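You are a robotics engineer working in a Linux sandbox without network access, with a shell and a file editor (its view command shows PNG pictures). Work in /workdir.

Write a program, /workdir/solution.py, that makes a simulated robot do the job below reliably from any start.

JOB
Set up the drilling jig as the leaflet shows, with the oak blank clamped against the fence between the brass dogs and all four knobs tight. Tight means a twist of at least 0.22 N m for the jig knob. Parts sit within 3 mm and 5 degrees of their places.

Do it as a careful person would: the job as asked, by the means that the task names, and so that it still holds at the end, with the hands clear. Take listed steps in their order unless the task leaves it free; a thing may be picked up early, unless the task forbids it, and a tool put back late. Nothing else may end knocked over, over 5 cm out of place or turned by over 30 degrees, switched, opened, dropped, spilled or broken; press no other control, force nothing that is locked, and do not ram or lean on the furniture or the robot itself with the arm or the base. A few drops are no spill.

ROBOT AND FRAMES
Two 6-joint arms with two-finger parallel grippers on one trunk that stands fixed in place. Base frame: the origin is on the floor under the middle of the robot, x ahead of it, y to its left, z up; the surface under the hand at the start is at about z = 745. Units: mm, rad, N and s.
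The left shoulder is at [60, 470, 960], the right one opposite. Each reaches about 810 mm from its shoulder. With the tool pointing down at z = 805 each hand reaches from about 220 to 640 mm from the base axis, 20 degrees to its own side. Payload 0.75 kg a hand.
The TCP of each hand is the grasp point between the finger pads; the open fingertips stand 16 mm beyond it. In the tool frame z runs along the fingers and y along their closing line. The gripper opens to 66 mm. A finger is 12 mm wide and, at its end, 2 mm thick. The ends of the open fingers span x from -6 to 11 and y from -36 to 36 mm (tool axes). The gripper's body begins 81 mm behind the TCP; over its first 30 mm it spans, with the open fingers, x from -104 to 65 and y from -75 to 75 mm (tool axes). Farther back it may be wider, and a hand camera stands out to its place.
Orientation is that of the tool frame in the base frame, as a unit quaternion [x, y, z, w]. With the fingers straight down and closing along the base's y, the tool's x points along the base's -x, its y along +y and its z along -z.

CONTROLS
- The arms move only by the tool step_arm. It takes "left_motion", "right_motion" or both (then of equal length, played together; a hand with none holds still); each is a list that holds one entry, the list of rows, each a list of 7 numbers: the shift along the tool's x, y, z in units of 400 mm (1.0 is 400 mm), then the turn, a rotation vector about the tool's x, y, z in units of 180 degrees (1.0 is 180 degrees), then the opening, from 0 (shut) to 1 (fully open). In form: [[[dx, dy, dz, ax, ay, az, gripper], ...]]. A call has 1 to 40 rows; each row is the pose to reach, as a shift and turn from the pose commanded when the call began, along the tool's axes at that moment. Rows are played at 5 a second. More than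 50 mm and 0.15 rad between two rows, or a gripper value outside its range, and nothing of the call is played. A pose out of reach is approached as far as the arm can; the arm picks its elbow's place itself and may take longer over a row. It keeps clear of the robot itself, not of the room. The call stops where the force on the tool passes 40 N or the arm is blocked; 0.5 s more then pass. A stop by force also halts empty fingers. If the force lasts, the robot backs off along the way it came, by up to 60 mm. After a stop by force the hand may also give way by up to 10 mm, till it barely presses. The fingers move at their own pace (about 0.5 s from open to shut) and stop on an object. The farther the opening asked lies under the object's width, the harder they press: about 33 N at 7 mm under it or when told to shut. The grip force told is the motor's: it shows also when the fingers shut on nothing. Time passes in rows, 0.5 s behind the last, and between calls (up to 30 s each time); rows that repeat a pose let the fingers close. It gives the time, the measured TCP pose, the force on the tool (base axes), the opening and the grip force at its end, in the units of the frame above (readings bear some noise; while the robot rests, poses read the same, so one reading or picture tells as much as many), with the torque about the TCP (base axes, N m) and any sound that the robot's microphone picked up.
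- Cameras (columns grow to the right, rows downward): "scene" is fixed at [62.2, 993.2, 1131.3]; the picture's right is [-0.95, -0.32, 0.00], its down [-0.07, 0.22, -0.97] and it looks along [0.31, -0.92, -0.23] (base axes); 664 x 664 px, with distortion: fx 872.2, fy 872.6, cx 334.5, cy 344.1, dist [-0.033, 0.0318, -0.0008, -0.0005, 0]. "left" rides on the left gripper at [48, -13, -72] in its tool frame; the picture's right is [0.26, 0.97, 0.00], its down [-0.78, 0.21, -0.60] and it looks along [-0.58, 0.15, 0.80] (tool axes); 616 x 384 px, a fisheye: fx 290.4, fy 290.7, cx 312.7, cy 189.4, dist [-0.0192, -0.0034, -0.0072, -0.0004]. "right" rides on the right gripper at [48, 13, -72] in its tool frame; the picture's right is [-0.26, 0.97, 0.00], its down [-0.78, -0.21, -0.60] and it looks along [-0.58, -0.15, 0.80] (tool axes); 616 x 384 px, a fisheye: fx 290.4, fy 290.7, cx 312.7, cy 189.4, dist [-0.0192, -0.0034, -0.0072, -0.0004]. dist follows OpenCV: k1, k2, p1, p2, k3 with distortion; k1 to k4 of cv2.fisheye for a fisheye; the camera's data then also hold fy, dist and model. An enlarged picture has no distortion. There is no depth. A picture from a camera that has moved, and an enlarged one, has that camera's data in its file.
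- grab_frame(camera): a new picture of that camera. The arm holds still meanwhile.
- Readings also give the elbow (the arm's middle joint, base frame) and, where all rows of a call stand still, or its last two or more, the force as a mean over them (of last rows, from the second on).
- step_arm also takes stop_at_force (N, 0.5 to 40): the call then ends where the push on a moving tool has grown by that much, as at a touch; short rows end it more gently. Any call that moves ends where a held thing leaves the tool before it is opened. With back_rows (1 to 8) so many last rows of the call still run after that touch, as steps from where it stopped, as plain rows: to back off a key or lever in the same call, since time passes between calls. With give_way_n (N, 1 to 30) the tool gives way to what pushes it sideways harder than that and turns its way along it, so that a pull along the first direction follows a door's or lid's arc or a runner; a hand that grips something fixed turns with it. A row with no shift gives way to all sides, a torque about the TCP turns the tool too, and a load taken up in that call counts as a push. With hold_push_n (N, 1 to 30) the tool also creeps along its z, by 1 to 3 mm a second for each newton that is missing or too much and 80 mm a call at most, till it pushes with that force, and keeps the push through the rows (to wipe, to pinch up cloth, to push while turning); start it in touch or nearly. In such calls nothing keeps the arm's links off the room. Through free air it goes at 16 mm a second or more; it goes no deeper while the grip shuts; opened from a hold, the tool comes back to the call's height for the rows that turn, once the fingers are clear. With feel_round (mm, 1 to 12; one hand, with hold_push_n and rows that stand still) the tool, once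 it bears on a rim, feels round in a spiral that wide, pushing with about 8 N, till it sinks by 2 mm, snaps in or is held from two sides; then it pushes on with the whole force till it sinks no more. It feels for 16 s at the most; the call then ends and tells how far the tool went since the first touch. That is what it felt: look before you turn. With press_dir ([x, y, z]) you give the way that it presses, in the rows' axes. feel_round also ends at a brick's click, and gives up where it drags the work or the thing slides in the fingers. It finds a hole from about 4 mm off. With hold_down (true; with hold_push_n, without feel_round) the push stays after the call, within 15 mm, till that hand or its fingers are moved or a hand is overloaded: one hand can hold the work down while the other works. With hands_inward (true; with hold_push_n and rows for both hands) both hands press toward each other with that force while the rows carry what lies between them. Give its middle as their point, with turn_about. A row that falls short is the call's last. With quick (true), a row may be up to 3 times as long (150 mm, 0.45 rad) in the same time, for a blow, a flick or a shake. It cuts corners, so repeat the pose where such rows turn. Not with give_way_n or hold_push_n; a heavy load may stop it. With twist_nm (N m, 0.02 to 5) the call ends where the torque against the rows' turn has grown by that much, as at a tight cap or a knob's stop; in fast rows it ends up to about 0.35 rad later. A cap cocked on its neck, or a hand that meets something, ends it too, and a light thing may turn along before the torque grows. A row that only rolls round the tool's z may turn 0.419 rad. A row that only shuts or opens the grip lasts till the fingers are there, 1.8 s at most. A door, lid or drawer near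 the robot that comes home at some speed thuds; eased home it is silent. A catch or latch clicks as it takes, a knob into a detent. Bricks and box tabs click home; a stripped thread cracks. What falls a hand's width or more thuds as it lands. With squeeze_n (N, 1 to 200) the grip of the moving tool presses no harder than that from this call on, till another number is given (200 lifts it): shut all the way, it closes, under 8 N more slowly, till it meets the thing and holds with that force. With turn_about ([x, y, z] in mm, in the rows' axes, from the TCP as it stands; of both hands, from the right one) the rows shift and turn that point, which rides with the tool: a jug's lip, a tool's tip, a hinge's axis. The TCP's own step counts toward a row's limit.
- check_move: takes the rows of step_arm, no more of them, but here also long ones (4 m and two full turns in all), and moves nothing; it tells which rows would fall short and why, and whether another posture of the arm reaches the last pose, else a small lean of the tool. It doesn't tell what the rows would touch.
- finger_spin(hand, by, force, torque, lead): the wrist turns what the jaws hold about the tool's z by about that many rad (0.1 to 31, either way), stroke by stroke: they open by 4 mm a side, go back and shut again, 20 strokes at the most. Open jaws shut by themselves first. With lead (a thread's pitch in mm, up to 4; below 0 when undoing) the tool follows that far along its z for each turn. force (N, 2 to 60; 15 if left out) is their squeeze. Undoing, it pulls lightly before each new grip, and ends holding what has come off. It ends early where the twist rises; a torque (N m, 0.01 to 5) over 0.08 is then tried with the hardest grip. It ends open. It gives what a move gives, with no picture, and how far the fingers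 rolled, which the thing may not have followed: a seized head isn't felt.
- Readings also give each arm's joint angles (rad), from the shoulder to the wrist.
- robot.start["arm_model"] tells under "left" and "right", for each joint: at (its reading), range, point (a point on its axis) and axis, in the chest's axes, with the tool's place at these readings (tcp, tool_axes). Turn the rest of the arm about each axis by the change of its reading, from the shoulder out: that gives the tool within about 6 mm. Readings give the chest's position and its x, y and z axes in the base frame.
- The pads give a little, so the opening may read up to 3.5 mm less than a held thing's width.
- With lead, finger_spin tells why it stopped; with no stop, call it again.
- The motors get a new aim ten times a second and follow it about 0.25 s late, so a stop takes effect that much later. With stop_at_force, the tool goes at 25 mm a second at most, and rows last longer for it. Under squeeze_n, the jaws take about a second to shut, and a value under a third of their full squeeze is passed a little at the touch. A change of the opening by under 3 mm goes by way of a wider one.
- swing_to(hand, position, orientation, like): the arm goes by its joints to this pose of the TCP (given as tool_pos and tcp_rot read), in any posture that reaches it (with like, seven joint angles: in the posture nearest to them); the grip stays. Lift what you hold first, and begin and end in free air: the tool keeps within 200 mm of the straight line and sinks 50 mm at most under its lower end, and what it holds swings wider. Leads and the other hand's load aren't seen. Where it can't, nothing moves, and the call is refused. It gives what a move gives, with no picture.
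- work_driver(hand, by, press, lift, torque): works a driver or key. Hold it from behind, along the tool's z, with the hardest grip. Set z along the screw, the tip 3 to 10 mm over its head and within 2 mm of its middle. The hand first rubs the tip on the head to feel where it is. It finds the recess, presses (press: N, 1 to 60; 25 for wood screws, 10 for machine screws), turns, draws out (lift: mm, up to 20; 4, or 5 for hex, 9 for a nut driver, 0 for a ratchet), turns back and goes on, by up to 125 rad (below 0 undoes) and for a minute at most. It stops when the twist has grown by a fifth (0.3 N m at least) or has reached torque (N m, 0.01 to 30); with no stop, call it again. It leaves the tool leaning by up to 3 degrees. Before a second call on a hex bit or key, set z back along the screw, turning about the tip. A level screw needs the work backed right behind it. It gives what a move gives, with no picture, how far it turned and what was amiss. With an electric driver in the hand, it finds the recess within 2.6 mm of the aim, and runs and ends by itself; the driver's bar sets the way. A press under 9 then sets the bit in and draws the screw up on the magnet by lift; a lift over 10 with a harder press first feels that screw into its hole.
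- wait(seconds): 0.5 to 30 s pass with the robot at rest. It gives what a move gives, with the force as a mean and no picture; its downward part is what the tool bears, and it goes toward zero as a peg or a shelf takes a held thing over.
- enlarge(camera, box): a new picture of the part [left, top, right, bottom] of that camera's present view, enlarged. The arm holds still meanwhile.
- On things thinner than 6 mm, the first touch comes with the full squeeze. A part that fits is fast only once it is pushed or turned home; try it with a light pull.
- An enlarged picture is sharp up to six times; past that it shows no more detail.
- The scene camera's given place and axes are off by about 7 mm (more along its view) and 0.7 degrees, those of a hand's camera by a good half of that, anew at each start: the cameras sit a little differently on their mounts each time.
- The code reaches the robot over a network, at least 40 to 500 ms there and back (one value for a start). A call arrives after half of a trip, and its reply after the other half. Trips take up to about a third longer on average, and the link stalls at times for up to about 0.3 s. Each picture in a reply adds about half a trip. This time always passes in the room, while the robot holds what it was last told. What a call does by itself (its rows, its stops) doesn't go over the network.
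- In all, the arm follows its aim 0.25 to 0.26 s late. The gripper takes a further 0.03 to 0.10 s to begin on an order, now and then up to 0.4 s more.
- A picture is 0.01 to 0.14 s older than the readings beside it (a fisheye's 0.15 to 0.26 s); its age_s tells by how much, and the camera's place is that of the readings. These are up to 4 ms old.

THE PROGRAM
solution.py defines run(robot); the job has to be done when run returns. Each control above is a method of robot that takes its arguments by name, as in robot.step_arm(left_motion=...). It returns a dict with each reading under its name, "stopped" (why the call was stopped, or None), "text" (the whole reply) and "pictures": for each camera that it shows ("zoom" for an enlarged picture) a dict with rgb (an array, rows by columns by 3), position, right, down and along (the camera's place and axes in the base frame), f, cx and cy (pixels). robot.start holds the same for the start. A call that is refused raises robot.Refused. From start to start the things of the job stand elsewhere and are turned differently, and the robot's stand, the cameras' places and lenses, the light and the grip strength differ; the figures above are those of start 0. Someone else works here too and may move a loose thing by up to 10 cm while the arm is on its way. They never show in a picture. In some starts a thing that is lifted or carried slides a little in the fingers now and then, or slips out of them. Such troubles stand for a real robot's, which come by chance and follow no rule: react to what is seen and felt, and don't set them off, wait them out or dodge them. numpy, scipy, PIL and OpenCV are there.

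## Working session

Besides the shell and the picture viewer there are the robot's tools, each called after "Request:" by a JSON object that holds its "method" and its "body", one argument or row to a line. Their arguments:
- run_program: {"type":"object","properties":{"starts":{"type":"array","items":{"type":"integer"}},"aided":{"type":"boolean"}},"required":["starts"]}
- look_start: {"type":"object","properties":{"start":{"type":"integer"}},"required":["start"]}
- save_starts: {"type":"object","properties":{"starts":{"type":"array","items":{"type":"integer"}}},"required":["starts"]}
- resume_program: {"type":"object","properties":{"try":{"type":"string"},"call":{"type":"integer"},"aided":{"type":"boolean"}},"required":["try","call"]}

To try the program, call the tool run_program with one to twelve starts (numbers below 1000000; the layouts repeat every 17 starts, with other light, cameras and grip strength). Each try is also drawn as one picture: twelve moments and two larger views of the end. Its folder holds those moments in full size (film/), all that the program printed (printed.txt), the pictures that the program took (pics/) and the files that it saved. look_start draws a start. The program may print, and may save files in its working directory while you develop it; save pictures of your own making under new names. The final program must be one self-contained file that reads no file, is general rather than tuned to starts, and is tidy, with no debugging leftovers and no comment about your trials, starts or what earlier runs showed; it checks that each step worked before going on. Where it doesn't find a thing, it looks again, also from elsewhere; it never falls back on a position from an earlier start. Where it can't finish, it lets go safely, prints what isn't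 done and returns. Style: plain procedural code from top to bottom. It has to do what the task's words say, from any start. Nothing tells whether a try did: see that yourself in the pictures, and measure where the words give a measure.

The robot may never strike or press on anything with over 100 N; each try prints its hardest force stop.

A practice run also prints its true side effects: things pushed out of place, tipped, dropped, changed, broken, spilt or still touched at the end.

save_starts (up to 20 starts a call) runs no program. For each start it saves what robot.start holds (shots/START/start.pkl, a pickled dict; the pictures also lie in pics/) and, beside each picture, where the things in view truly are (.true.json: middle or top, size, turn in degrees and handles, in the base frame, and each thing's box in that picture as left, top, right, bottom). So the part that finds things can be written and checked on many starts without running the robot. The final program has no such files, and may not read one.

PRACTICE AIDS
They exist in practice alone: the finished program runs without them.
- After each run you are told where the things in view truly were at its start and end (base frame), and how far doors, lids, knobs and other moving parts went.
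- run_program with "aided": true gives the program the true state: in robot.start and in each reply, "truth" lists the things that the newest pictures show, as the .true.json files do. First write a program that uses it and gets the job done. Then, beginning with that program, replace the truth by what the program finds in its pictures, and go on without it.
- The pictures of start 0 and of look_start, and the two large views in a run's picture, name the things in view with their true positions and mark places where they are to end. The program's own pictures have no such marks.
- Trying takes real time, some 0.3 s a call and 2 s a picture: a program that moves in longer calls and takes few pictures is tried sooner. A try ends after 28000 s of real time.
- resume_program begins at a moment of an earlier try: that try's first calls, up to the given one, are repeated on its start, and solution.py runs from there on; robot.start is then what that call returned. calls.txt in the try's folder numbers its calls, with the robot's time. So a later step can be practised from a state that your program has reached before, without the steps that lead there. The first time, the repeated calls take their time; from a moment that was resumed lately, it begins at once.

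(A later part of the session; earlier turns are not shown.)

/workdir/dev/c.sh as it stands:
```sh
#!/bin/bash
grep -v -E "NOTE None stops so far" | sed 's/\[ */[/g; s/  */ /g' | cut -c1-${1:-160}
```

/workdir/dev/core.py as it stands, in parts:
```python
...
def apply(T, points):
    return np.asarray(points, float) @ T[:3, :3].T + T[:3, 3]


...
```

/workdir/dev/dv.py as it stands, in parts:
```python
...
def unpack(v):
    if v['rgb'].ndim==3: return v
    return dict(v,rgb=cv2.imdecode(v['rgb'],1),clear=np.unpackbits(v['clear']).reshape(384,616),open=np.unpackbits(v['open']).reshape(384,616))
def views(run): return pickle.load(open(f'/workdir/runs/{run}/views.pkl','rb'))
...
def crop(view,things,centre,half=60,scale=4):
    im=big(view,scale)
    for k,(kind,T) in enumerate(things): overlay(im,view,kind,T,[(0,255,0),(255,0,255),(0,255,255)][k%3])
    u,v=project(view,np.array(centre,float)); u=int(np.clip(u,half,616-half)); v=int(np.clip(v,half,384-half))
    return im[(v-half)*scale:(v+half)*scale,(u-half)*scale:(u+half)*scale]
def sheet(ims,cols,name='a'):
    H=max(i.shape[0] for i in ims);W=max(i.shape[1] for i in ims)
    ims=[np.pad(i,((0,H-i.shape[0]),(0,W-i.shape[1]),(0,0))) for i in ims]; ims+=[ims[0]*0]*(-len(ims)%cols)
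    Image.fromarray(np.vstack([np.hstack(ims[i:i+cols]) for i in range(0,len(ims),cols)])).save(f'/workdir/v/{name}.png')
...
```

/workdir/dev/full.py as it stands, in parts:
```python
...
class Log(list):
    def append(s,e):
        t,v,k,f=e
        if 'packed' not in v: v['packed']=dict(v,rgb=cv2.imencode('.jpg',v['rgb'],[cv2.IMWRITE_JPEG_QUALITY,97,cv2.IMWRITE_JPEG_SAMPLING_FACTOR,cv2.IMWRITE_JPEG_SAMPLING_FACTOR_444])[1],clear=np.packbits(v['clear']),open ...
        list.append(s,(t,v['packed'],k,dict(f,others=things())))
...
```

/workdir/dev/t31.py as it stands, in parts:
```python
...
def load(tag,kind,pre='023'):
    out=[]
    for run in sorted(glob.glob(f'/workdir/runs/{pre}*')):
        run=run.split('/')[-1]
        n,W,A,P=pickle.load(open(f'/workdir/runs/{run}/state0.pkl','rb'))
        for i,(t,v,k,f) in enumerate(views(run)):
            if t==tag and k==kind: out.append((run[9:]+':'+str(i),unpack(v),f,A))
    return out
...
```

Request:
{"method": "run_program", "body": {
  "starts": [70,71,72,73,74,75,76,77,78,79,80,81],
  "aided": true
}}

```text
start 70: the program ran to its end; ended at 2110 s after 1127 calls; force stops 0; side effects: none; picture: runs/032_start70/film.png
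truly, at the start (base frame, mm): drilling jig plate middle [470.0, -120.0, 796.0], turned -90.0 degrees; square insert middle [463.0, 84.0, 765.0], turned -178.0 degrees; cherry fence middle [320.0, -120.0, 774.0], turned -90.0 degrees; oak blank middle [535.0, -400.0, 765.0], turned -90.0 degrees; brass dog middle [535.0, 73.0, 776.0], turned 150.0 degrees; blue heel post middle [575.0, 135.0, 778.0], turned 145.0 degrees; red clamp arm middle [460.0, -380.0, 763.0], turned 0.0 degrees; brass dog middle [515.0, 161.0, 776.0], turned -80.0 degrees; blue heel post middle [353.0, 303.0, 767.0], turned -13.0 degrees; red clamp arm middle [404.0, -380.0, 763.0], turned 0.0 degrees; wide washer middle [358.0, 90.0, 765.0], turned -90.0 degrees; wide washer middle [358.0, -330.0, 765.0], turned -90.0 degrees; wide washer middle [302.0, 90.0, 765.0], turned -90.0 degrees; wide washer middle [302.0, -330.0, 765.0], turned -90.0 degrees; jig knob middle [315.0, 160.0, 767.0], turned -90.0 degrees; jig knob middle [307.0, -382.0, 767.0], turned -39.0 degrees
truly, at the end (base frame, mm): drilling jig plate middle [470.0, -120.0, 796.0], turned -90.0 degrees; cherry fence middle [540.0, -119.0, 804.0], turned -90.0 degrees; oak blank middle [501.0, -119.0, 795.0], turned -90.0 degrees; brass dog middle [500.0, -210.0, 788.0], turned -137.0 degrees; blue heel post middle [400.0, -65.0, 790.0], turned 62.0 degrees; red clamp arm middle [449.0, -175.0, 811.0], turned -90.0 degrees; brass dog middle [501.0, -29.0, 788.0], turned -139.0 degrees; blue heel post middle [401.0, -175.0, 790.0], turned -90.0 degrees; red clamp arm middle [448.0, -65.0, 811.0], turned -90.0 degrees; wide washer middle [541.0, 0.0, 823.0], turned -69.0 degrees; wide washer middle [379.0, -325.0, 763.0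], turned -113.0 degrees; wide washer middle [449.0, -64.0, 819.0], turned -111.0 degrees; wide washer middle [541.0, -240.0, 823.0], turned -62.0 degrees; jig knob middle [540.0, 0.0, 843.0], turned -160.0 degrees; jig knob middle [540.0, -240.0, 843.0], turned -55.0 degrees; jig knob middle [448.0, -65.0, 839.0], turned -26.0 degrees
The jig is set up.
fails [14] calls 1127 real 2717

start 71: the program ran to its end; ended at 1587 s after 938 calls; force stops 0; side effects: none; picture: runs/032_start71/film.png
truly, at the start (base frame, mm): drilling jig plate middle [470.0, -170.0, 796.0], turned -90.0 degrees; square insert middle [437.0, 27.0, 765.0], turned -88.0 degrees; cherry fence middle [320.0, -170.0, 774.0], turned -90.0 degrees; oak blank middle [535.0, -450.0, 765.0], turned -90.0 degrees; brass dog middle [535.0, 40.0, 776.0], turned -90.0 degrees; blue heel post middle [528.0, 168.0, 778.0], turned -110.0 degrees; red clamp arm middle [385.0, -593.0, 759.0], turned 64.0 degrees; brass dog middle [535.0, 100.0, 776.0], turned -90.0 degrees; blue heel post middle [226.0, 6.0, 753.0], turned -85.0 degrees; red clamp arm middle [636.0, -443.0, 758.0], turned 103.0 degrees; wide washer middle [358.0, 40.0, 765.0], turned -90.0 degrees; wide washer middle [358.0, -380.0, 765.0], turned -90.0 degrees; wide washer middle [302.0, 40.0, 765.0], turned -90.0 degrees; wide washer middle [302.0, -380.0, 765.0], turned -90.0 degrees; jig knob middle [315.0, 110.0, 767.0], turned -90.0 degrees; jig knob middle [315.0, -450.0, 767.0], turned -90.0 degrees
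truly, at the end (base frame, mm): drilling jig plate middle [470.0, -170.0, 796.0], turned -90.0 degrees; square insert middle [498.0, -170.0, 777.0], turned -180.0 degrees; cherry fence middle [540.0, -170.0, 804.0], turned -90.0 degrees; oak blank middle [501.0, -169.0, 795.0], turned -90.0 degrees; brass dog middle [499.0, -260.0, 788.0], turned -180.0 degrees; blue heel post middle [400.0, -115.0, 790.0], turned -138.0 degrees; red clamp arm middle [448.0, -115.0, 811.0], turned -90.0 degrees; brass dog middle [499.0, -79.0, 788.0], turned -165.0 degrees; blue heel post middle [400.0, -225.0, 790.0], turned 86.0 degrees; red clamp arm middle [447.0, -226.0, 811.0], turned -90.0 degrees; wide washer middle [540.0, -50.0, 823.0], turned -70.0 degrees; wide washer middle [540.0, -290.0, 823.0], turned 126.0 degrees; wide washer middle [448.0, -115.0, 819.0], turned -84.0 degrees; wide washer middle [447.0, -225.0, 819.0], turned 53.0 degrees; jig knob middle [540.0, -50.0, 843.0], turned -160.0 degrees; jig knob middle [540.0, -290.0, 843.0], turned -115.0 degrees
The jig is set up.
fails [] calls 938 real 2098

start 72: the program ran to its end; ended at 2512 s after 1145 calls; force stops 0; side effects: none; picture: runs/032_start72/film.png
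truly, at the start (base frame, mm): drilling jig plate middle [520.0, -70.0, 796.0], turned -90.0 degrees; square insert middle [484.0, 150.0, 765.0], turned 22.0 degrees; cherry fence middle [370.0, -70.0, 774.0], turned -90.0 degrees; oak blank middle [585.0, -350.0, 765.0], turned -90.0 degrees; brass dog middle [585.0, 140.0, 776.0], turned -90.0 degrees; blue heel post middle [429.0, 264.0, 778.0], turned -99.0 degrees; red clamp arm middle [660.0, -403.0, 757.0], turned 9.0 degrees; brass dog middle [585.0, 200.0, 776.0], turned -90.0 degrees; blue heel post middle [287.0, 40.0, 767.0], turned -150.0 degrees; red clamp arm middle [412.0, -494.0, 752.0], turned -81.0 degrees; wide washer middle [408.0, 140.0, 765.0], turned -90.0 degrees; wide washer middle [408.0, -280.0, 765.0], turned -90.0 degrees; wide washer middle [352.0, 140.0, 765.0], turned -90.0 degrees; wide washer middle [352.0, -280.0, 765.0], turned -90.0 degrees; jig knob middle [365.0, 210.0, 767.0], turned -90.0 degrees; jig knob middle [365.0, -350.0, 767.0], turned -90.0 degrees
truly, at the end (base frame, mm): drilling jig plate middle [519.0, -70.0, 796.0], turned -90.0 degrees; cherry fence middle [590.0, -71.0, 804.0], turned -90.0 degrees; oak blank middle [550.0, -69.0, 795.0], turned -91.0 degrees; brass dog middle [549.0, 20.0, 788.0], turned -76.0 degrees; blue heel post middle [449.0, -125.0, 790.0], turned 11.0 degrees; red clamp arm middle [497.0, -126.0, 811.0], turned -92.0 degrees; brass dog middle [549.0, -160.0, 788.0], turned 166.0 degrees; blue heel post middle [450.0, -15.0, 790.0], turned -167.0 degrees; red clamp arm middle [498.0, -15.0, 811.0], turned -90.0 degrees; wide washer middle [590.0, 50.0, 823.0], turned 22.0 degrees; wide washer middle [497.0, -126.0, 819.0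], turned -87.0 degrees; wide washer middle [498.0, -16.0, 819.0], turned -68.0 degrees; wide washer middle [589.0, -190.0, 823.0], turned -155.0 degrees; jig knob middle [438.0, 100.0, 777.0], turned 130.0 degrees; jig knob middle [589.0, -190.0, 843.0], turned -114.0 degrees; jig knob middle [590.0, 50.0, 843.0], turned -55.0 degrees
The jig is set up.
fails [16] calls 1145 real 3094

start 73: the program ran to its end; ended at 1448 s after 722 calls; force stops 0; side effects: none; picture: runs/032_start73/film.png
truly, at the start (base frame, mm): drilling jig plate middle [470.0, -70.0, 796.0], turned -90.0 degrees; square insert middle [448.0, 133.0, 765.0], turned -84.0 degrees; cherry fence middle [320.0, -70.0, 774.0], turned -90.0 degrees; oak blank middle [535.0, -350.0, 765.0], turned -90.0 degrees; brass dog middle [535.0, 140.0, 776.0], turned -90.0 degrees; blue heel post middle [384.0, 328.0, 778.0], turned -39.0 degrees; red clamp arm middle [460.0, -330.0, 763.0], turned 0.0 degrees; brass dog middle [535.0, 200.0, 776.0], turned -90.0 degrees; blue heel post middle [585.0, 183.0, 778.0], turned 73.0 degrees; red clamp arm middle [392.0, -411.0, 763.0], turned 179.0 degrees; wide washer middle [358.0, 140.0, 765.0], turned -90.0 degrees; wide washer middle [358.0, -280.0, 765.0], turned -90.0 degrees; wide washer middle [302.0, 140.0, 765.0], turned -90.0 degrees; wide washer middle [302.0, -280.0, 765.0], turned -90.0 degrees; jig knob middle [299.0, 205.0, 767.0], turned -40.0 degrees; jig knob middle [315.0, -350.0, 767.0], turned -90.0 degrees
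truly, at the end (base frame, mm): drilling jig plate middle [470.0, -70.0, 796.0], turned -90.0 degrees; square insert middle [498.0, -70.0, 777.0], turned -180.0 degrees; cherry fence middle [540.0, -70.0, 804.0], turned -90.0 degrees; oak blank middle [500.0, -69.0, 795.0], turned -91.0 degrees; brass dog middle [500.0, 21.0, 788.0], turned -57.0 degrees; blue heel post middle [399.0, -125.0, 790.0], turned 47.0 degrees; red clamp arm middle [448.0, -14.0, 811.0], turned -89.0 degrees; brass dog middle [499.0, -161.0, 788.0], turned 165.0 degrees; blue heel post middle [400.0, -15.0, 790.0], turned 86.0 degrees; red clamp arm middle [448.0, -125.0, 811.0], turned -90.0 degrees; wide washer middle [540.0, 50.0, 823.0], turned -129.0 degrees; wide washer middle [539.0, -190.0, 823.0], turned -82.0 degrees; wide washer middle [448.0, -15.0, 819.0], turned -116.0 degrees; wide washer middle [447.0, -125.0, 819.0], turned -158.0 degrees; jig knob middle [540.0, 50.0, 843.0], turned 65.0 degrees; jig knob middle [540.0, -190.0, 843.0], turned -55.0 degrees
The jig is set up.
fails [] calls 722 real 1859

start 74: the program ran to its end; ended at 1719 s after 855 calls; force stops 0; side effects: none; picture: runs/032_start74/film.png
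truly, at the start (base frame, mm): drilling jig plate middle [520.0, -170.0, 796.0], turned -90.0 degrees; square insert middle [529.0, 34.0, 765.0], turned 75.0 degrees; cherry fence middle [370.0, -170.0, 774.0], turned -90.0 degrees; oak blank middle [585.0, -450.0, 765.0], turned -90.0 degrees; brass dog middle [602.0, 53.0, 776.0], turned -179.0 degrees; blue heel post middle [480.0, 171.0, 778.0], turned 140.0 degrees; red clamp arm middle [501.0, -589.0, 760.0], turned -124.0 degrees; brass dog middle [585.0, 100.0, 776.0], turned -90.0 degrees; blue heel post middle [586.0, 200.0, 778.0], turned 114.0 degrees; red clamp arm middle [483.0, -474.0, 763.0], turned -42.0 degrees; wide washer middle [408.0, 40.0, 765.0], turned -90.0 degrees; wide washer middle [408.0, -380.0, 765.0], turned -90.0 degrees; wide washer middle [352.0, 40.0, 765.0], turned -90.0 degrees; wide washer middle [352.0, -380.0, 765.0], turned -90.0 degrees; jig knob middle [365.0, 110.0, 767.0], turned -90.0 degrees; jig knob middle [365.0, -450.0, 767.0], turned -90.0 degrees
truly, at the end (base frame, mm): drilling jig plate middle [520.0, -170.0, 796.0], turned -90.0 degrees; square insert middle [549.0, -170.0, 777.0], turned -1.0 degrees; cherry fence middle [591.0, -171.0, 804.0], turned 90.0 degrees; oak blank middle [552.0, -169.0, 795.0], turned -90.0 degrees; brass dog middle [549.0, -260.0, 788.0], turned 92.0 degrees; blue heel post middle [450.0, -225.0, 790.0], turned 135.0 degrees; red clamp arm middle [498.0, -225.0, 811.0], turned -90.0 degrees; brass dog middle [550.0, -79.0, 788.0], turned -169.0 degrees; blue heel post middle [450.0, -115.0, 790.0], turned 83.0 degrees; red clamp arm middle [498.0, -116.0, 811.0], turned -90.0 degrees; wide washer middle [591.0, -51.0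, 823.0], turned -23.0 degrees; wide washer middle [498.0, -225.0, 819.0], turned -80.0 degrees; wide washer middle [498.0, -116.0, 819.0], turned -66.0 degrees; wide washer middle [590.0, -290.0, 823.0], turned -156.0 degrees; jig knob middle [590.0, -50.0, 843.0], turned 21.0 degrees; jig knob middle [590.0, -290.0, 843.0], turned -115.0 degrees
The jig is set up.
fails [] calls 855 real 2121

start 75: the program ran to its end; ended at 1373 s after 824 calls; force stops 0; side effects: none; picture: runs/032_start75/film.png
truly, at the start (base frame, mm): drilling jig plate middle [470.0, -170.0, 796.0], turned -90.0 degrees; square insert middle [450.0, 50.0, 765.0], turned -90.0 degrees; cherry fence middle [322.0, -184.0, 774.0], turned 83.0 degrees; oak blank middle [535.0, -450.0, 765.0], turned -90.0 degrees; brass dog middle [545.0, 45.0, 776.0], turned 134.0 degrees; blue heel post middle [502.0, 67.0, 778.0], turned 132.0 degrees; red clamp arm middle [438.0, -429.0, 763.0], turned -26.0 degrees; brass dog middle [535.0, 100.0, 776.0], turned -90.0 degrees; blue heel post middle [501.0, 168.0, 778.0], turned -124.0 degrees; red clamp arm middle [369.0, -587.0, 757.0], turned 2.0 degrees; wide washer middle [358.0, 40.0, 765.0], turned -90.0 degrees; wide washer middle [358.0, -380.0, 765.0], turned -90.0 degrees; wide washer middle [302.0, 40.0, 765.0], turned -90.0 degrees; wide washer middle [302.0, -380.0, 765.0], turned -90.0 degrees; jig knob middle [315.0, 110.0, 767.0], turned -90.0 degrees; jig knob middle [315.0, -450.0, 767.0], turned -90.0 degrees
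truly, at the end (base frame, mm): drilling jig plate middle [470.0, -170.0, 796.0], turned -90.0 degrees; cherry fence middle [540.0, -171.0, 804.0], turned 90.0 degrees; oak blank middle [500.0, -169.0, 795.0], turned 89.0 degrees; brass dog middle [500.0, -260.0, 788.0], turned 43.0 degrees; blue heel post middle [399.0, -115.0, 790.0], turned 120.0 degrees; red clamp arm middle [448.0, -116.0, 811.0], turned -91.0 degrees; brass dog middle [500.0, -79.0, 788.0], turned -148.0 degrees; blue heel post middle [400.0, -226.0, 790.0], turned -130.0 degrees; red clamp arm middle [448.0, -225.0, 811.0], turned 90.0 degrees; wide washer middle [540.0, -50.0, 823.0], turned -66.0 degrees; wide washer middle [540.0, -290.0, 823.0], turned -99.0 degrees; wide washer middle [448.0, -116.0, 819.0], turned -71.0 degrees; wide washer middle [448.0, -225.0, 819.0], turned -84.0 degrees; jig knob middle [540.0, -50.0, 843.0], turned -160.0 degrees; jig knob middle [540.0, -290.0, 843.0], turned -70.0 degrees; jig knob middle [448.0, -115.0, 839.0], turned -53.0 degrees
The jig is set up.
fails [] calls 824 real 1973

start 76: the program ran to its end; ended at 1607 s after 796 calls; force stops 0; side effects: none; picture: runs/032_start76/film.png
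truly, at the start (base frame, mm): drilling jig plate middle [520.0, -220.0, 796.0], turned -90.0 degrees; square insert middle [305.0, -79.0, 765.0], turned 12.0 degrees; cherry fence middle [370.0, -220.0, 774.0], turned -90.0 degrees; oak blank middle [585.0, -500.0, 765.0], turned -90.0 degrees; brass dog middle [585.0, -10.0, 776.0], turned -90.0 degrees; blue heel post middle [477.0, 70.0, 778.0], turned -33.0 degrees; red clamp arm middle [479.0, -448.0, 763.0], turned 12.0 degrees; brass dog middle [579.0, 68.0, 776.0], turned 58.0 degrees; blue heel post middle [630.0, 66.0, 778.0], turned 75.0 degrees; red clamp arm middle [412.0, -638.0, 759.0], turned 74.0 degrees; wide washer middle [408.0, -10.0, 765.0], turned -90.0 degrees; wide washer middle [408.0, -430.0, 765.0], turned -90.0 degrees; wide washer middle [352.0, -10.0, 765.0], turned -90.0 degrees; wide washer middle [352.0, -430.0, 765.0], turned -90.0 degrees; jig knob middle [365.0, 60.0, 767.0], turned -90.0 degrees; jig knob middle [365.0, -500.0, 767.0], turned -90.0 degrees
truly, at the end (base frame, mm): drilling jig plate middle [520.0, -220.0, 796.0], turned -90.0 degrees; square insert middle [549.0, -220.0, 777.0], turned 0.0 degrees; cherry fence middle [591.0, -220.0, 804.0], turned -90.0 degrees; oak blank middle [551.0, -220.0, 795.0], turned 90.0 degrees; brass dog middle [549.0, -310.0, 788.0], turned 143.0 degrees; blue heel post middle [449.0, -166.0, 790.0], turned -47.0 degrees; red clamp arm middle [498.0, -165.0, 811.0], turned -90.0 degrees; brass dog middle [549.0, -130.0, 788.0], turned 13.0 degrees; blue heel post middle [450.0, -276.0, 790.0], turned 55.0 degrees; red clamp arm middle [497.0, -276.0, 811.0], turned -90.0 degrees; wide washer middle [590.0, -101.0, 823.0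], turned -83.0 degrees; wide washer middle [497.0, -275.0, 819.0], turned -143.0 degrees; wide washer middle [497.0, -165.0, 819.0], turned -82.0 degrees; wide washer middle [590.0, -340.0, 823.0], turned -89.0 degrees; jig knob middle [590.0, -100.0, 843.0], turned -115.0 degrees; jig knob middle [590.0, -340.0, 843.0], turned 170.0 degrees
The jig is set up.
fails [] calls 796 real 2065

start 77: the program ran to its end; ended at 3011 s after 1334 calls; force stops 0; side effects: none; picture: runs/032_start77/film.png
truly, at the start (base frame, mm): drilling jig plate middle [470.0, -170.0, 796.0], turned -90.0 degrees; square insert middle [481.0, 61.0, 765.0], turned -110.0 degrees; cherry fence middle [320.0, -170.0, 774.0], turned -90.0 degrees; oak blank middle [535.0, -450.0, 765.0], turned -90.0 degrees; brass dog middle [535.0, 40.0, 776.0], turned -90.0 degrees; blue heel post middle [277.0, -11.0, 778.0], turned -139.0 degrees; red clamp arm middle [454.0, -548.0, 763.0], turned -179.0 degrees; brass dog middle [535.0, 100.0, 776.0], turned -90.0 degrees; blue heel post middle [482.0, 2.0, 778.0], turned -18.0 degrees; red clamp arm middle [404.0, -430.0, 763.0], turned 0.0 degrees; wide washer middle [358.0, 40.0, 765.0], turned -90.0 degrees; wide washer middle [358.0, -380.0, 765.0], turned -90.0 degrees; wide washer middle [302.0, 40.0, 765.0], turned -90.0 degrees; wide washer middle [302.0, -380.0, 765.0], turned -90.0 degrees; jig knob middle [333.0, 120.0, 767.0], turned 160.0 degrees; jig knob middle [344.0, -435.0, 767.0], turned 102.0 degrees
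truly, at the end (base frame, mm): drilling jig plate middle [470.0, -170.0, 796.0], turned -90.0 degrees; cherry fence middle [346.0, -148.0, 770.0], turned -92.0 degrees; oak blank middle [505.0, -169.0, 795.0], turned 89.0 degrees; brass dog middle [500.0, -261.0, 788.0], turned 151.0 degrees; blue heel post middle [400.0, -116.0, 790.0], turned -168.0 degrees; red clamp arm middle [449.0, -226.0, 811.0], turned -90.0 degrees; brass dog middle [500.0, -80.0, 788.0], turned -120.0 degrees; blue heel post middle [401.0, -226.0, 790.0], turned 13.0 degrees; red clamp arm middle [448.0, -115.0, 811.0], turned -90.0 degrees; wide washer middle [541.0, -50.0, 791.0], turned 127.0 degrees; wide washer middle [540.0, -290.0, 787.0], turned -99.0 degrees; jig knob middle [540.0, -50.0, 843.0], turned 139.0 degrees; jig knob middle [540.0, -290.0, 843.0], turned 110.0 degrees; jig knob middle [352.0, 184.0, 767.0], turned -168.0 degrees; jig knob middle [346.0, -541.0, 767.0], turned -148.0 degrees; drilling jig kit board middle [420.0, -170.0, 754.0], turned -90.0 degrees
<run_path>.Abort
fails [1, 3, 13] calls 1334 real 3206

start 78: the program ran to its end; ended at 2381 s after 1218 calls; force stops 0; side effects: none; picture: runs/032_start78/film.png
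truly, at the start (base frame, mm): drilling jig plate middle [520.0, -170.0, 796.0], turned -90.0 degrees; square insert middle [500.0, 50.0, 765.0], turned -90.0 degrees; cherry fence middle [370.0, -170.0, 774.0], turned -90.0 degrees; oak blank middle [576.0, -466.0, 765.0], turned 174.0 degrees; brass dog middle [585.0, 40.0, 776.0], turned -90.0 degrees; blue heel post middle [309.0, -110.0, 778.0], turned -130.0 degrees; red clamp arm middle [485.0, -538.0, 763.0], turned 81.0 degrees; brass dog middle [585.0, 100.0, 776.0], turned -90.0 degrees; blue heel post middle [547.0, 12.0, 778.0], turned 166.0 degrees; red clamp arm middle [573.0, -360.0, 763.0], turned 94.0 degrees; wide washer middle [408.0, 40.0, 765.0], turned -90.0 degrees; wide washer middle [408.0, -380.0, 765.0], turned -90.0 degrees; wide washer middle [352.0, 40.0, 765.0], turned -90.0 degrees; wide washer middle [352.0, -380.0, 765.0], turned -90.0 degrees; jig knob middle [349.0, 104.0, 767.0], turned 48.0 degrees; jig knob middle [345.0, -455.0, 767.0], turned -97.0 degrees
truly, at the end (base frame, mm): drilling jig plate middle [520.0, -171.0, 796.0], turned -90.0 degrees; cherry fence middle [590.0, -171.0, 804.0], turned 90.0 degrees; oak blank middle [551.0, -169.0, 795.0], turned -90.0 degrees; brass dog middle [550.0, -261.0, 788.0], turned -163.0 degrees; red clamp arm middle [498.0, -115.0, 811.0], turned -90.0 degrees; brass dog middle [550.0, -80.0, 788.0], turned -161.0 degrees; red clamp arm middle [498.0, -226.0, 811.0], turned -90.0 degrees; wide washer middle [539.0, -16.0, 767.0], turned -22.0 degrees; wide washer middle [488.0, -96.0, 787.0], turned -52.0 degrees; wide washer middle [591.0, -51.0, 823.0], turned -80.0 degrees; wide washer middle [590.0, -291.0, 823.0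], turned -95.0 degrees; jig knob middle [590.0, -51.0, 843.0], turned 20.0 degrees; jig knob middle [590.0, -291.0, 843.0], turned -115.0 degrees; jig knob middle [498.0, -116.0, 839.0], turned -100.0 degrees; jig knob middle [498.0, -226.0, 839.0], turned -55.0 degrees; drilling jig kit board middle [470.0, -170.0, 754.0], turned -90.0 degrees
The jig is set up.
fails [13, 14] calls 1218 real 2975

start 79: the program ran to its end; ended at 1019 s after 636 calls; force stops 0; side effects: none; picture: runs/032_start79/film.png
truly, at the start (base frame, mm): drilling jig plate middle [520.0, -320.0, 796.0], turned -90.0 degrees; square insert middle [309.0, -270.0, 765.0], turned -113.0 degrees; cherry fence middle [370.0, -320.0, 774.0], turned -90.0 degrees; oak blank middle [585.0, -600.0, 765.0], turned -90.0 degrees; brass dog middle [585.0, -110.0, 776.0], turned -90.0 degrees; blue heel post middle [628.0, -107.0, 778.0], turned -107.0 degrees; red clamp arm middle [508.0, -661.0, 763.0], turned -176.0 degrees; brass dog middle [585.0, -50.0, 776.0], turned -90.0 degrees; blue heel post middle [453.0, 43.0, 778.0], turned 95.0 degrees; red clamp arm middle [447.0, -719.0, 763.0], turned 2.0 degrees; wide washer middle [408.0, -110.0, 765.0], turned -90.0 degrees; wide washer middle [408.0, -530.0, 765.0], turned -90.0 degrees; wide washer middle [352.0, -110.0, 765.0], turned -90.0 degrees; wide washer middle [352.0, -530.0, 765.0], turned -90.0 degrees; jig knob middle [365.0, -40.0, 767.0], turned -90.0 degrees; jig knob middle [365.0, -600.0, 767.0], turned -90.0 degrees
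truly, at the end (base frame, mm): drilling jig plate middle [519.0, -320.0, 796.0], turned -90.0 degrees; square insert middle [548.0, -321.0, 777.0], turned -90.0 degrees; cherry fence middle [589.0, -321.0, 804.0], turned -90.0 degrees; oak blank middle [550.0, -320.0, 795.0], turned 90.0 degrees; brass dog middle [549.0, -230.0, 788.0], turned -76.0 degrees; red clamp arm middle [498.0, -265.0, 811.0], turned -90.0 degrees; brass dog middle [550.0, -410.0, 788.0], turned -121.0 degrees; blue heel post middle [449.0, -376.0, 790.0], turned -120.0 degrees; red clamp arm middle [498.0, -375.0, 811.0], turned -90.0 degrees; wide washer middle [496.0, -266.0, 819.0], turned 82.0 degrees; wide washer middle [589.0, -440.0, 823.0], turned -90.0 degrees; wide washer middle [590.0, -201.0, 823.0], turned -84.0 degrees; wide washer middle [497.0, -375.0, 819.0], turned -50.0 degrees; jig knob middle [589.0, -200.0, 843.0], turned -115.0 degrees; jig knob middle [589.0, -440.0, 843.0], turned -69.0 degrees; jig knob middle [497.0, -265.0, 839.0], turned 65.0 degrees
The jig is set up.
fails [] calls 636 real 1480

start 80: the program ran to its end; ended at 1518 s after 933 calls; force stops 0; side effects: none; picture: runs/032_start80/film.png
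truly, at the start (base frame, mm): drilling jig plate middle [470.0, -170.0, 796.0], turned -90.0 degrees; square insert middle [411.0, 34.0, 765.0], turned -6.0 degrees; cherry fence middle [320.0, -170.0, 774.0], turned -90.0 degrees; oak blank middle [535.0, -450.0, 765.0], turned -90.0 degrees; brass dog middle [535.0, 40.0, 776.0], turned -90.0 degrees; blue heel post middle [241.0, 178.0, 767.0], turned -178.0 degrees; red clamp arm middle [460.0, -430.0, 763.0], turned 0.0 degrees; brass dog middle [535.0, 100.0, 776.0], turned -90.0 degrees; blue heel post middle [439.0, 186.0, 778.0], turned -67.0 degrees; red clamp arm middle [404.0, -430.0, 763.0], turned 0.0 degrees; wide washer middle [358.0, 40.0, 765.0], turned -90.0 degrees; wide washer middle [358.0, -380.0, 765.0], turned -90.0 degrees; wide washer middle [302.0, 40.0, 765.0], turned -90.0 degrees; wide washer middle [302.0, -380.0, 765.0], turned -90.0 degrees; jig knob middle [315.0, 110.0, 767.0], turned -90.0 degrees; jig knob middle [315.0, -450.0, 767.0], turned -90.0 degrees
truly, at the end (base frame, mm): drilling jig plate middle [470.0, -170.0, 796.0], turned -90.0 degrees; cherry fence middle [541.0, -170.0, 804.0], turned -90.0 degrees; oak blank middle [502.0, -168.0, 795.0], turned -90.0 degrees; brass dog middle [500.0, -261.0, 788.0], turned 35.0 degrees; blue heel post middle [400.0, -225.0, 790.0], turned -13.0 degrees; red clamp arm middle [449.0, -225.0, 811.0], turned -90.0 degrees; brass dog middle [500.0, -79.0, 788.0], turned -146.0 degrees; blue heel post middle [400.0, -115.0, 790.0], turned -98.0 degrees; red clamp arm middle [449.0, -115.0, 811.0], turned -89.0 degrees; wide washer middle [540.0, -50.0, 823.0], turned -110.0 degrees; wide washer middle [540.0, -290.0,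 823.0], turned -174.0 degrees; wide washer middle [448.0, -225.0, 819.0], turned -82.0 degrees; jig knob middle [540.0, -50.0, 843.0], turned -160.0 degrees; jig knob middle [541.0, -290.0, 843.0], turned -115.0 degrees; jig knob middle [448.0, -115.0, 839.0], turned 57.0 degrees; jig knob middle [448.0, -225.0, 839.0], turned -54.0 degrees
The jig is set up.
fails [] calls 933 real 2194

start 81: the program ran to its end; ended at 1229 s after 704 calls; force stops 0; side effects: none; picture: runs/032_start81/film.png
truly, at the start (base frame, mm): drilling jig plate middle [453.0, -41.0, 796.0], turned -88.0 degrees; square insert middle [450.0, 150.0, 765.0], turned -90.0 degrees; cherry fence middle [320.0, -70.0, 774.0], turned -90.0 degrees; oak blank middle [535.0, -350.0, 765.0], turned -90.0 degrees; brass dog middle [554.0, 153.0, 776.0], turned 42.0 degrees; blue heel post middle [267.0, 268.0, 778.0], turned -17.0 degrees; red clamp arm middle [460.0, -330.0, 763.0], turned 0.0 degrees; brass dog middle [535.0, 200.0, 776.0], turned -90.0 degrees; blue heel post middle [552.0, 308.0, 778.0], turned 14.0 degrees; red clamp arm middle [404.0, -330.0, 763.0], turned 0.0 degrees; wide washer middle [358.0, 140.0, 765.0], turned -90.0 degrees; wide washer middle [358.0, -280.0, 765.0], turned -90.0 degrees; wide washer middle [302.0, 140.0, 765.0], turned -90.0 degrees; wide washer middle [302.0, -280.0, 765.0], turned -90.0 degrees; jig knob middle [315.0, 210.0, 767.0], turned -90.0 degrees; jig knob middle [315.0, -350.0, 767.0], turned -90.0 degrees
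truly, at the end (base frame, mm): drilling jig plate middle [452.0, -41.0, 796.0], turned -88.0 degrees; square insert middle [482.0, -39.0, 777.0], turned -88.0 degrees; cherry fence middle [523.0, -38.0, 804.0], turned -88.0 degrees; oak blank middle [484.0, -39.0, 795.0], turned -88.0 degrees; brass dog middle [486.0, -130.0, 788.0], turned -17.0 degrees; blue heel post middle [381.0, 11.0, 790.0], turned 2.0 degrees; red clamp arm middle [428.0, 13.0, 811.0], turned -88.0 degrees; brass dog middle [479.0, 51.0, 788.0], turned -37.0 degrees; blue heel post middle [384.0, -98.0, 790.0], turned -26.0 degrees; red clamp arm middle [433.0, -97.0, 811.0], turned -88.0 degrees; wide washer middle [429.0, 13.0, 819.0], turned 161.0 degrees; wide washer middle [527.0, -158.0, 823.0], turned -81.0 degrees; wide washer middle [519.0, 81.0, 823.0], turned -110.0 degrees; wide washer middle [432.0, -96.0, 819.0], turned 52.0 degrees; jig knob middle [428.0, 13.0, 839.0], turned -68.0 degrees; jig knob middle [527.0, -158.0, 843.0], turned -98.0 degrees
The jig is set up.
fails [] calls 704 real 1529
```

```bash
cd /workdir; grep -E "^(== arm|pick arm|DROPPED|LOOKED arm|  set down|  found arm)" runs/032_start75/out.txt | dev/c.sh 130; ls runs/032_start75 runs/032_start75/film; grep -h "red clamp arm" -o runs/032_start75/printed.txt | head -2; python - <<'E'
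import json,glob
for f in glob.glob('/workdir/shots/7/pics/*.true.json'):
    d=json.load(open(f)); L=d if isinstance(d,list) else d.get('things',d)
    for t in L:
        if 'arm' in t['name']: print(t)
E
```

```text
 found arm [439.6 -431.5 756.1] tilt 0 score 1.13
 found arm [370.9 -596.4 757.1] tilt 90 score 0.91
DROPPED washer [417.4 -361.5 823.2] in plate [-55.4 -189. 67.2]
DROPPED knob [401. -421.5 807.2] in plate [-72. -249.3 51.2]
 set down [339.7 84.1 756. ] [0.5 0.5 -1.4 0.2 -0. 0. ]
 set down [324.7 9.1 756. ] [0.7 -1.8 -1.5 0. 0.3 0.1]
 set down [324.7 9.1 756. ] [1.4 -0.7 0.5 -0.4 -0.2 -0.1]
DROPPED post [381.4 -80.1 824. ] in plate [-91.9 91.9 68. ]
== arm [-22. 55. 48.] right cost 0.7 call 495 803.1
pick arm right tilt 1 [439.6 -431.5 756.1] [-0.6 -0.3 -0.7] match 0.96 seen 0.86 fill 1.00
DROPPED arm [451.4 -361.6 879.1] in plate [-20.5 -189.4 123.1]
 found arm [447.2 -385.3 755.7] tilt 0 score 1.13
LOOKED arm True last [451.7 -362. 919.3] calls 4 8s truth [([445.0, -383.0, 763.0], 0)]
== arm [-22. 55. 48.] right cost 0.8 call 510 832.8
pick arm right tilt 0 [447.2 -385.3 755.7] [0.1 -0. -0.3] match 0.97 seen 1.00 fill 1.00
== arm [-22. -55. 48.] right cost 6.1 staged call 541 879.8
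pick arm right tilt 1 [370.9 -596.4 757.1] [-1.4 0.2 0.4] match 0.91 seen 0.84 fill 1.00
== arm [-22. -55. 48.] right cost 6.1 staged call 543 885.9
pick arm right tilt 1 [369.5 -596.2 757.5] [0.2 -0.2 0.1] match 0.85 seen 0.91 fill 1.00
 set down [444.7 -436.6 765.2] [1.8 -1.4 -0.7 -0.6 -0.5 0.4]
== arm [-22. -55. 48.] right cost 0.4 call 557 908.9
pick arm right tilt 8 [446.5 -438. 756. ] [2.7 -5.7 -2.7] match 0.85 seen 1.00 fill 1.00
DROPPED washer [430.4 -266.2 841.8] in plate [-42.4 -93.8 85.8]
 set down [279.7 -35.9 756. ] [-1.8 1.9 -0.6 0.7 0.3 -0.2]
DROPPED knob [367.8 -67.5 825. ] in plate [-105. 104.8 69. ]
runs/032_start75:
calls.pkl
calls.txt
film
film.png
out.txt
pics
printed.txt
solution.py
state0.pkl
state1.pkl
state10.pkl
state11.pkl
state12.pkl
state13.pkl
state14.pkl
state15.pkl
state16.pkl
state2.pkl
state3.pkl
state4.pkl
state5.pkl
state6.pkl
state7.pkl
state8.pkl
state9.pkl
views.pkl

runs/032_start75/film:
00_0s.png
01_41s.png
02_90s.png
03_163s.png
04_231s.png
05_320s.png
06_490s.png
07_675s.png
08_833s.png
09_973s.png
10_1200s.png
11_1373s.png
{'name': 'red clamp arm', 'centre': [438.0, -429.0, 763.0], 'size': [24.0, 120.0, 14.0], 'yaw': -26.0, 'tilt': 0, 'foot_top_z': [756.0, 770.0], 'box': [436, 440, 454, 513]}
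{'name': 'red clamp arm', 'centre': [369.0, -587.0, 757.0], 'size': [24.0, 120.0, 14.0], 'yaw': 2.0, 'tilt': 90, 'foot_top_z': [745.0, 769.0], 'box': [407, 560, 493, 609]}
{'name': 'red clamp arm', 'centre': [438.0, -429.0, 763.0], 'size': [24.0, 120.0, 14.0], 'yaw': -26.0, 'tilt': 0, 'foot_top_z': [756.0, 770.0], 'box': [147, 182, 156, 189]}
{'name': 'red clamp arm', 'centre': [369.0, -587.0, 757.0], 'size': [24.0, 120.0, 14.0], 'yaw': 2.0, 'tilt': 90, 'foot_top_z': [745.0, 769.0], 'box': [87, 155, 128, 209]}
{'name': 'red clamp arm', 'centre': [438.0, -429.0, 763.0], 'size': [24.0, 120.0, 14.0], 'yaw': -26.0, 'tilt': 0, 'foot_top_z': [756.0, 770.0], 'box': [4, 79, 29, 124]}
{'name': 'red clamp arm', 'centre': [369.0, -587.0, 757.0], 'size': [24.0, 120.0, 14.0], 'yaw': 2.0, 'tilt': 90, 'foot_top_z': [745.0, 769.0]}
```

View /workdir/runs/032_start75/film.png

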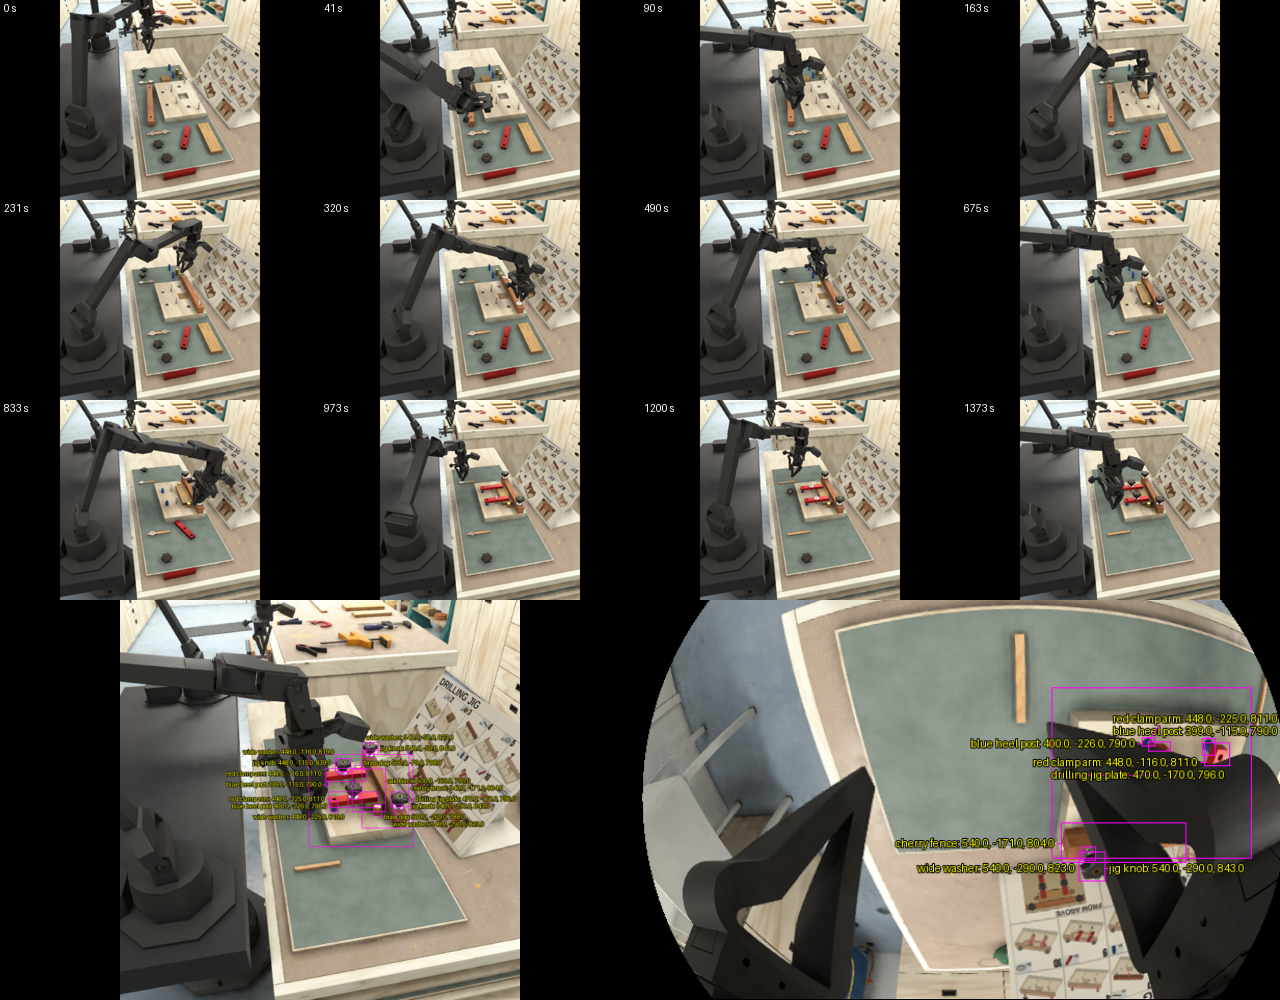

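```bash
cd /workdir/dev; cat > t62.py <<'E'
from dv import *
V=views('032_start75'); ims=[]
for t,v,k,f in V:
    if k=='arm' and t in('pick','home'):
        v=unpack(v); T=f['pose']; print(t,v['call'],T[:3,3].round(),T[:3,0].round(1),T[:3,2].round(1),'%.2f'%f['match'])
        ims.append(crop(v,[],apply(T,7*Z),half=130,scale=2))
sheet(ims,4,'a')
E
python t62.py
```

```text
pick 498 [ 439. -432.  755.] [ 0.4  0.9 -0. ] [ 0. -0.  1.] 0.96
pick 513 [ 447. -385.  755.] [-0.4  0.9  0. ] [-0. -0.  1.] 0.97
home 541 [ 451. -117.  804.] [ 1. -0. -0.] [0. 0. 1.] 0.98
pick 543 [ 370. -596.  757.] [1. 0. 0.] [-0.  1.  0.] 0.91
pick 545 [ 370. -596.  758.] [1. 0. 0.] [-0.  1.  0.] 0.85
pick 559 [ 449. -444.  753.] [1. 0. 0.] [-0.  0.  1.] 0.85
home 598 [ 451. -228.  805.] [ 1. -0. -0.] [0. 0. 1.] 0.93
```

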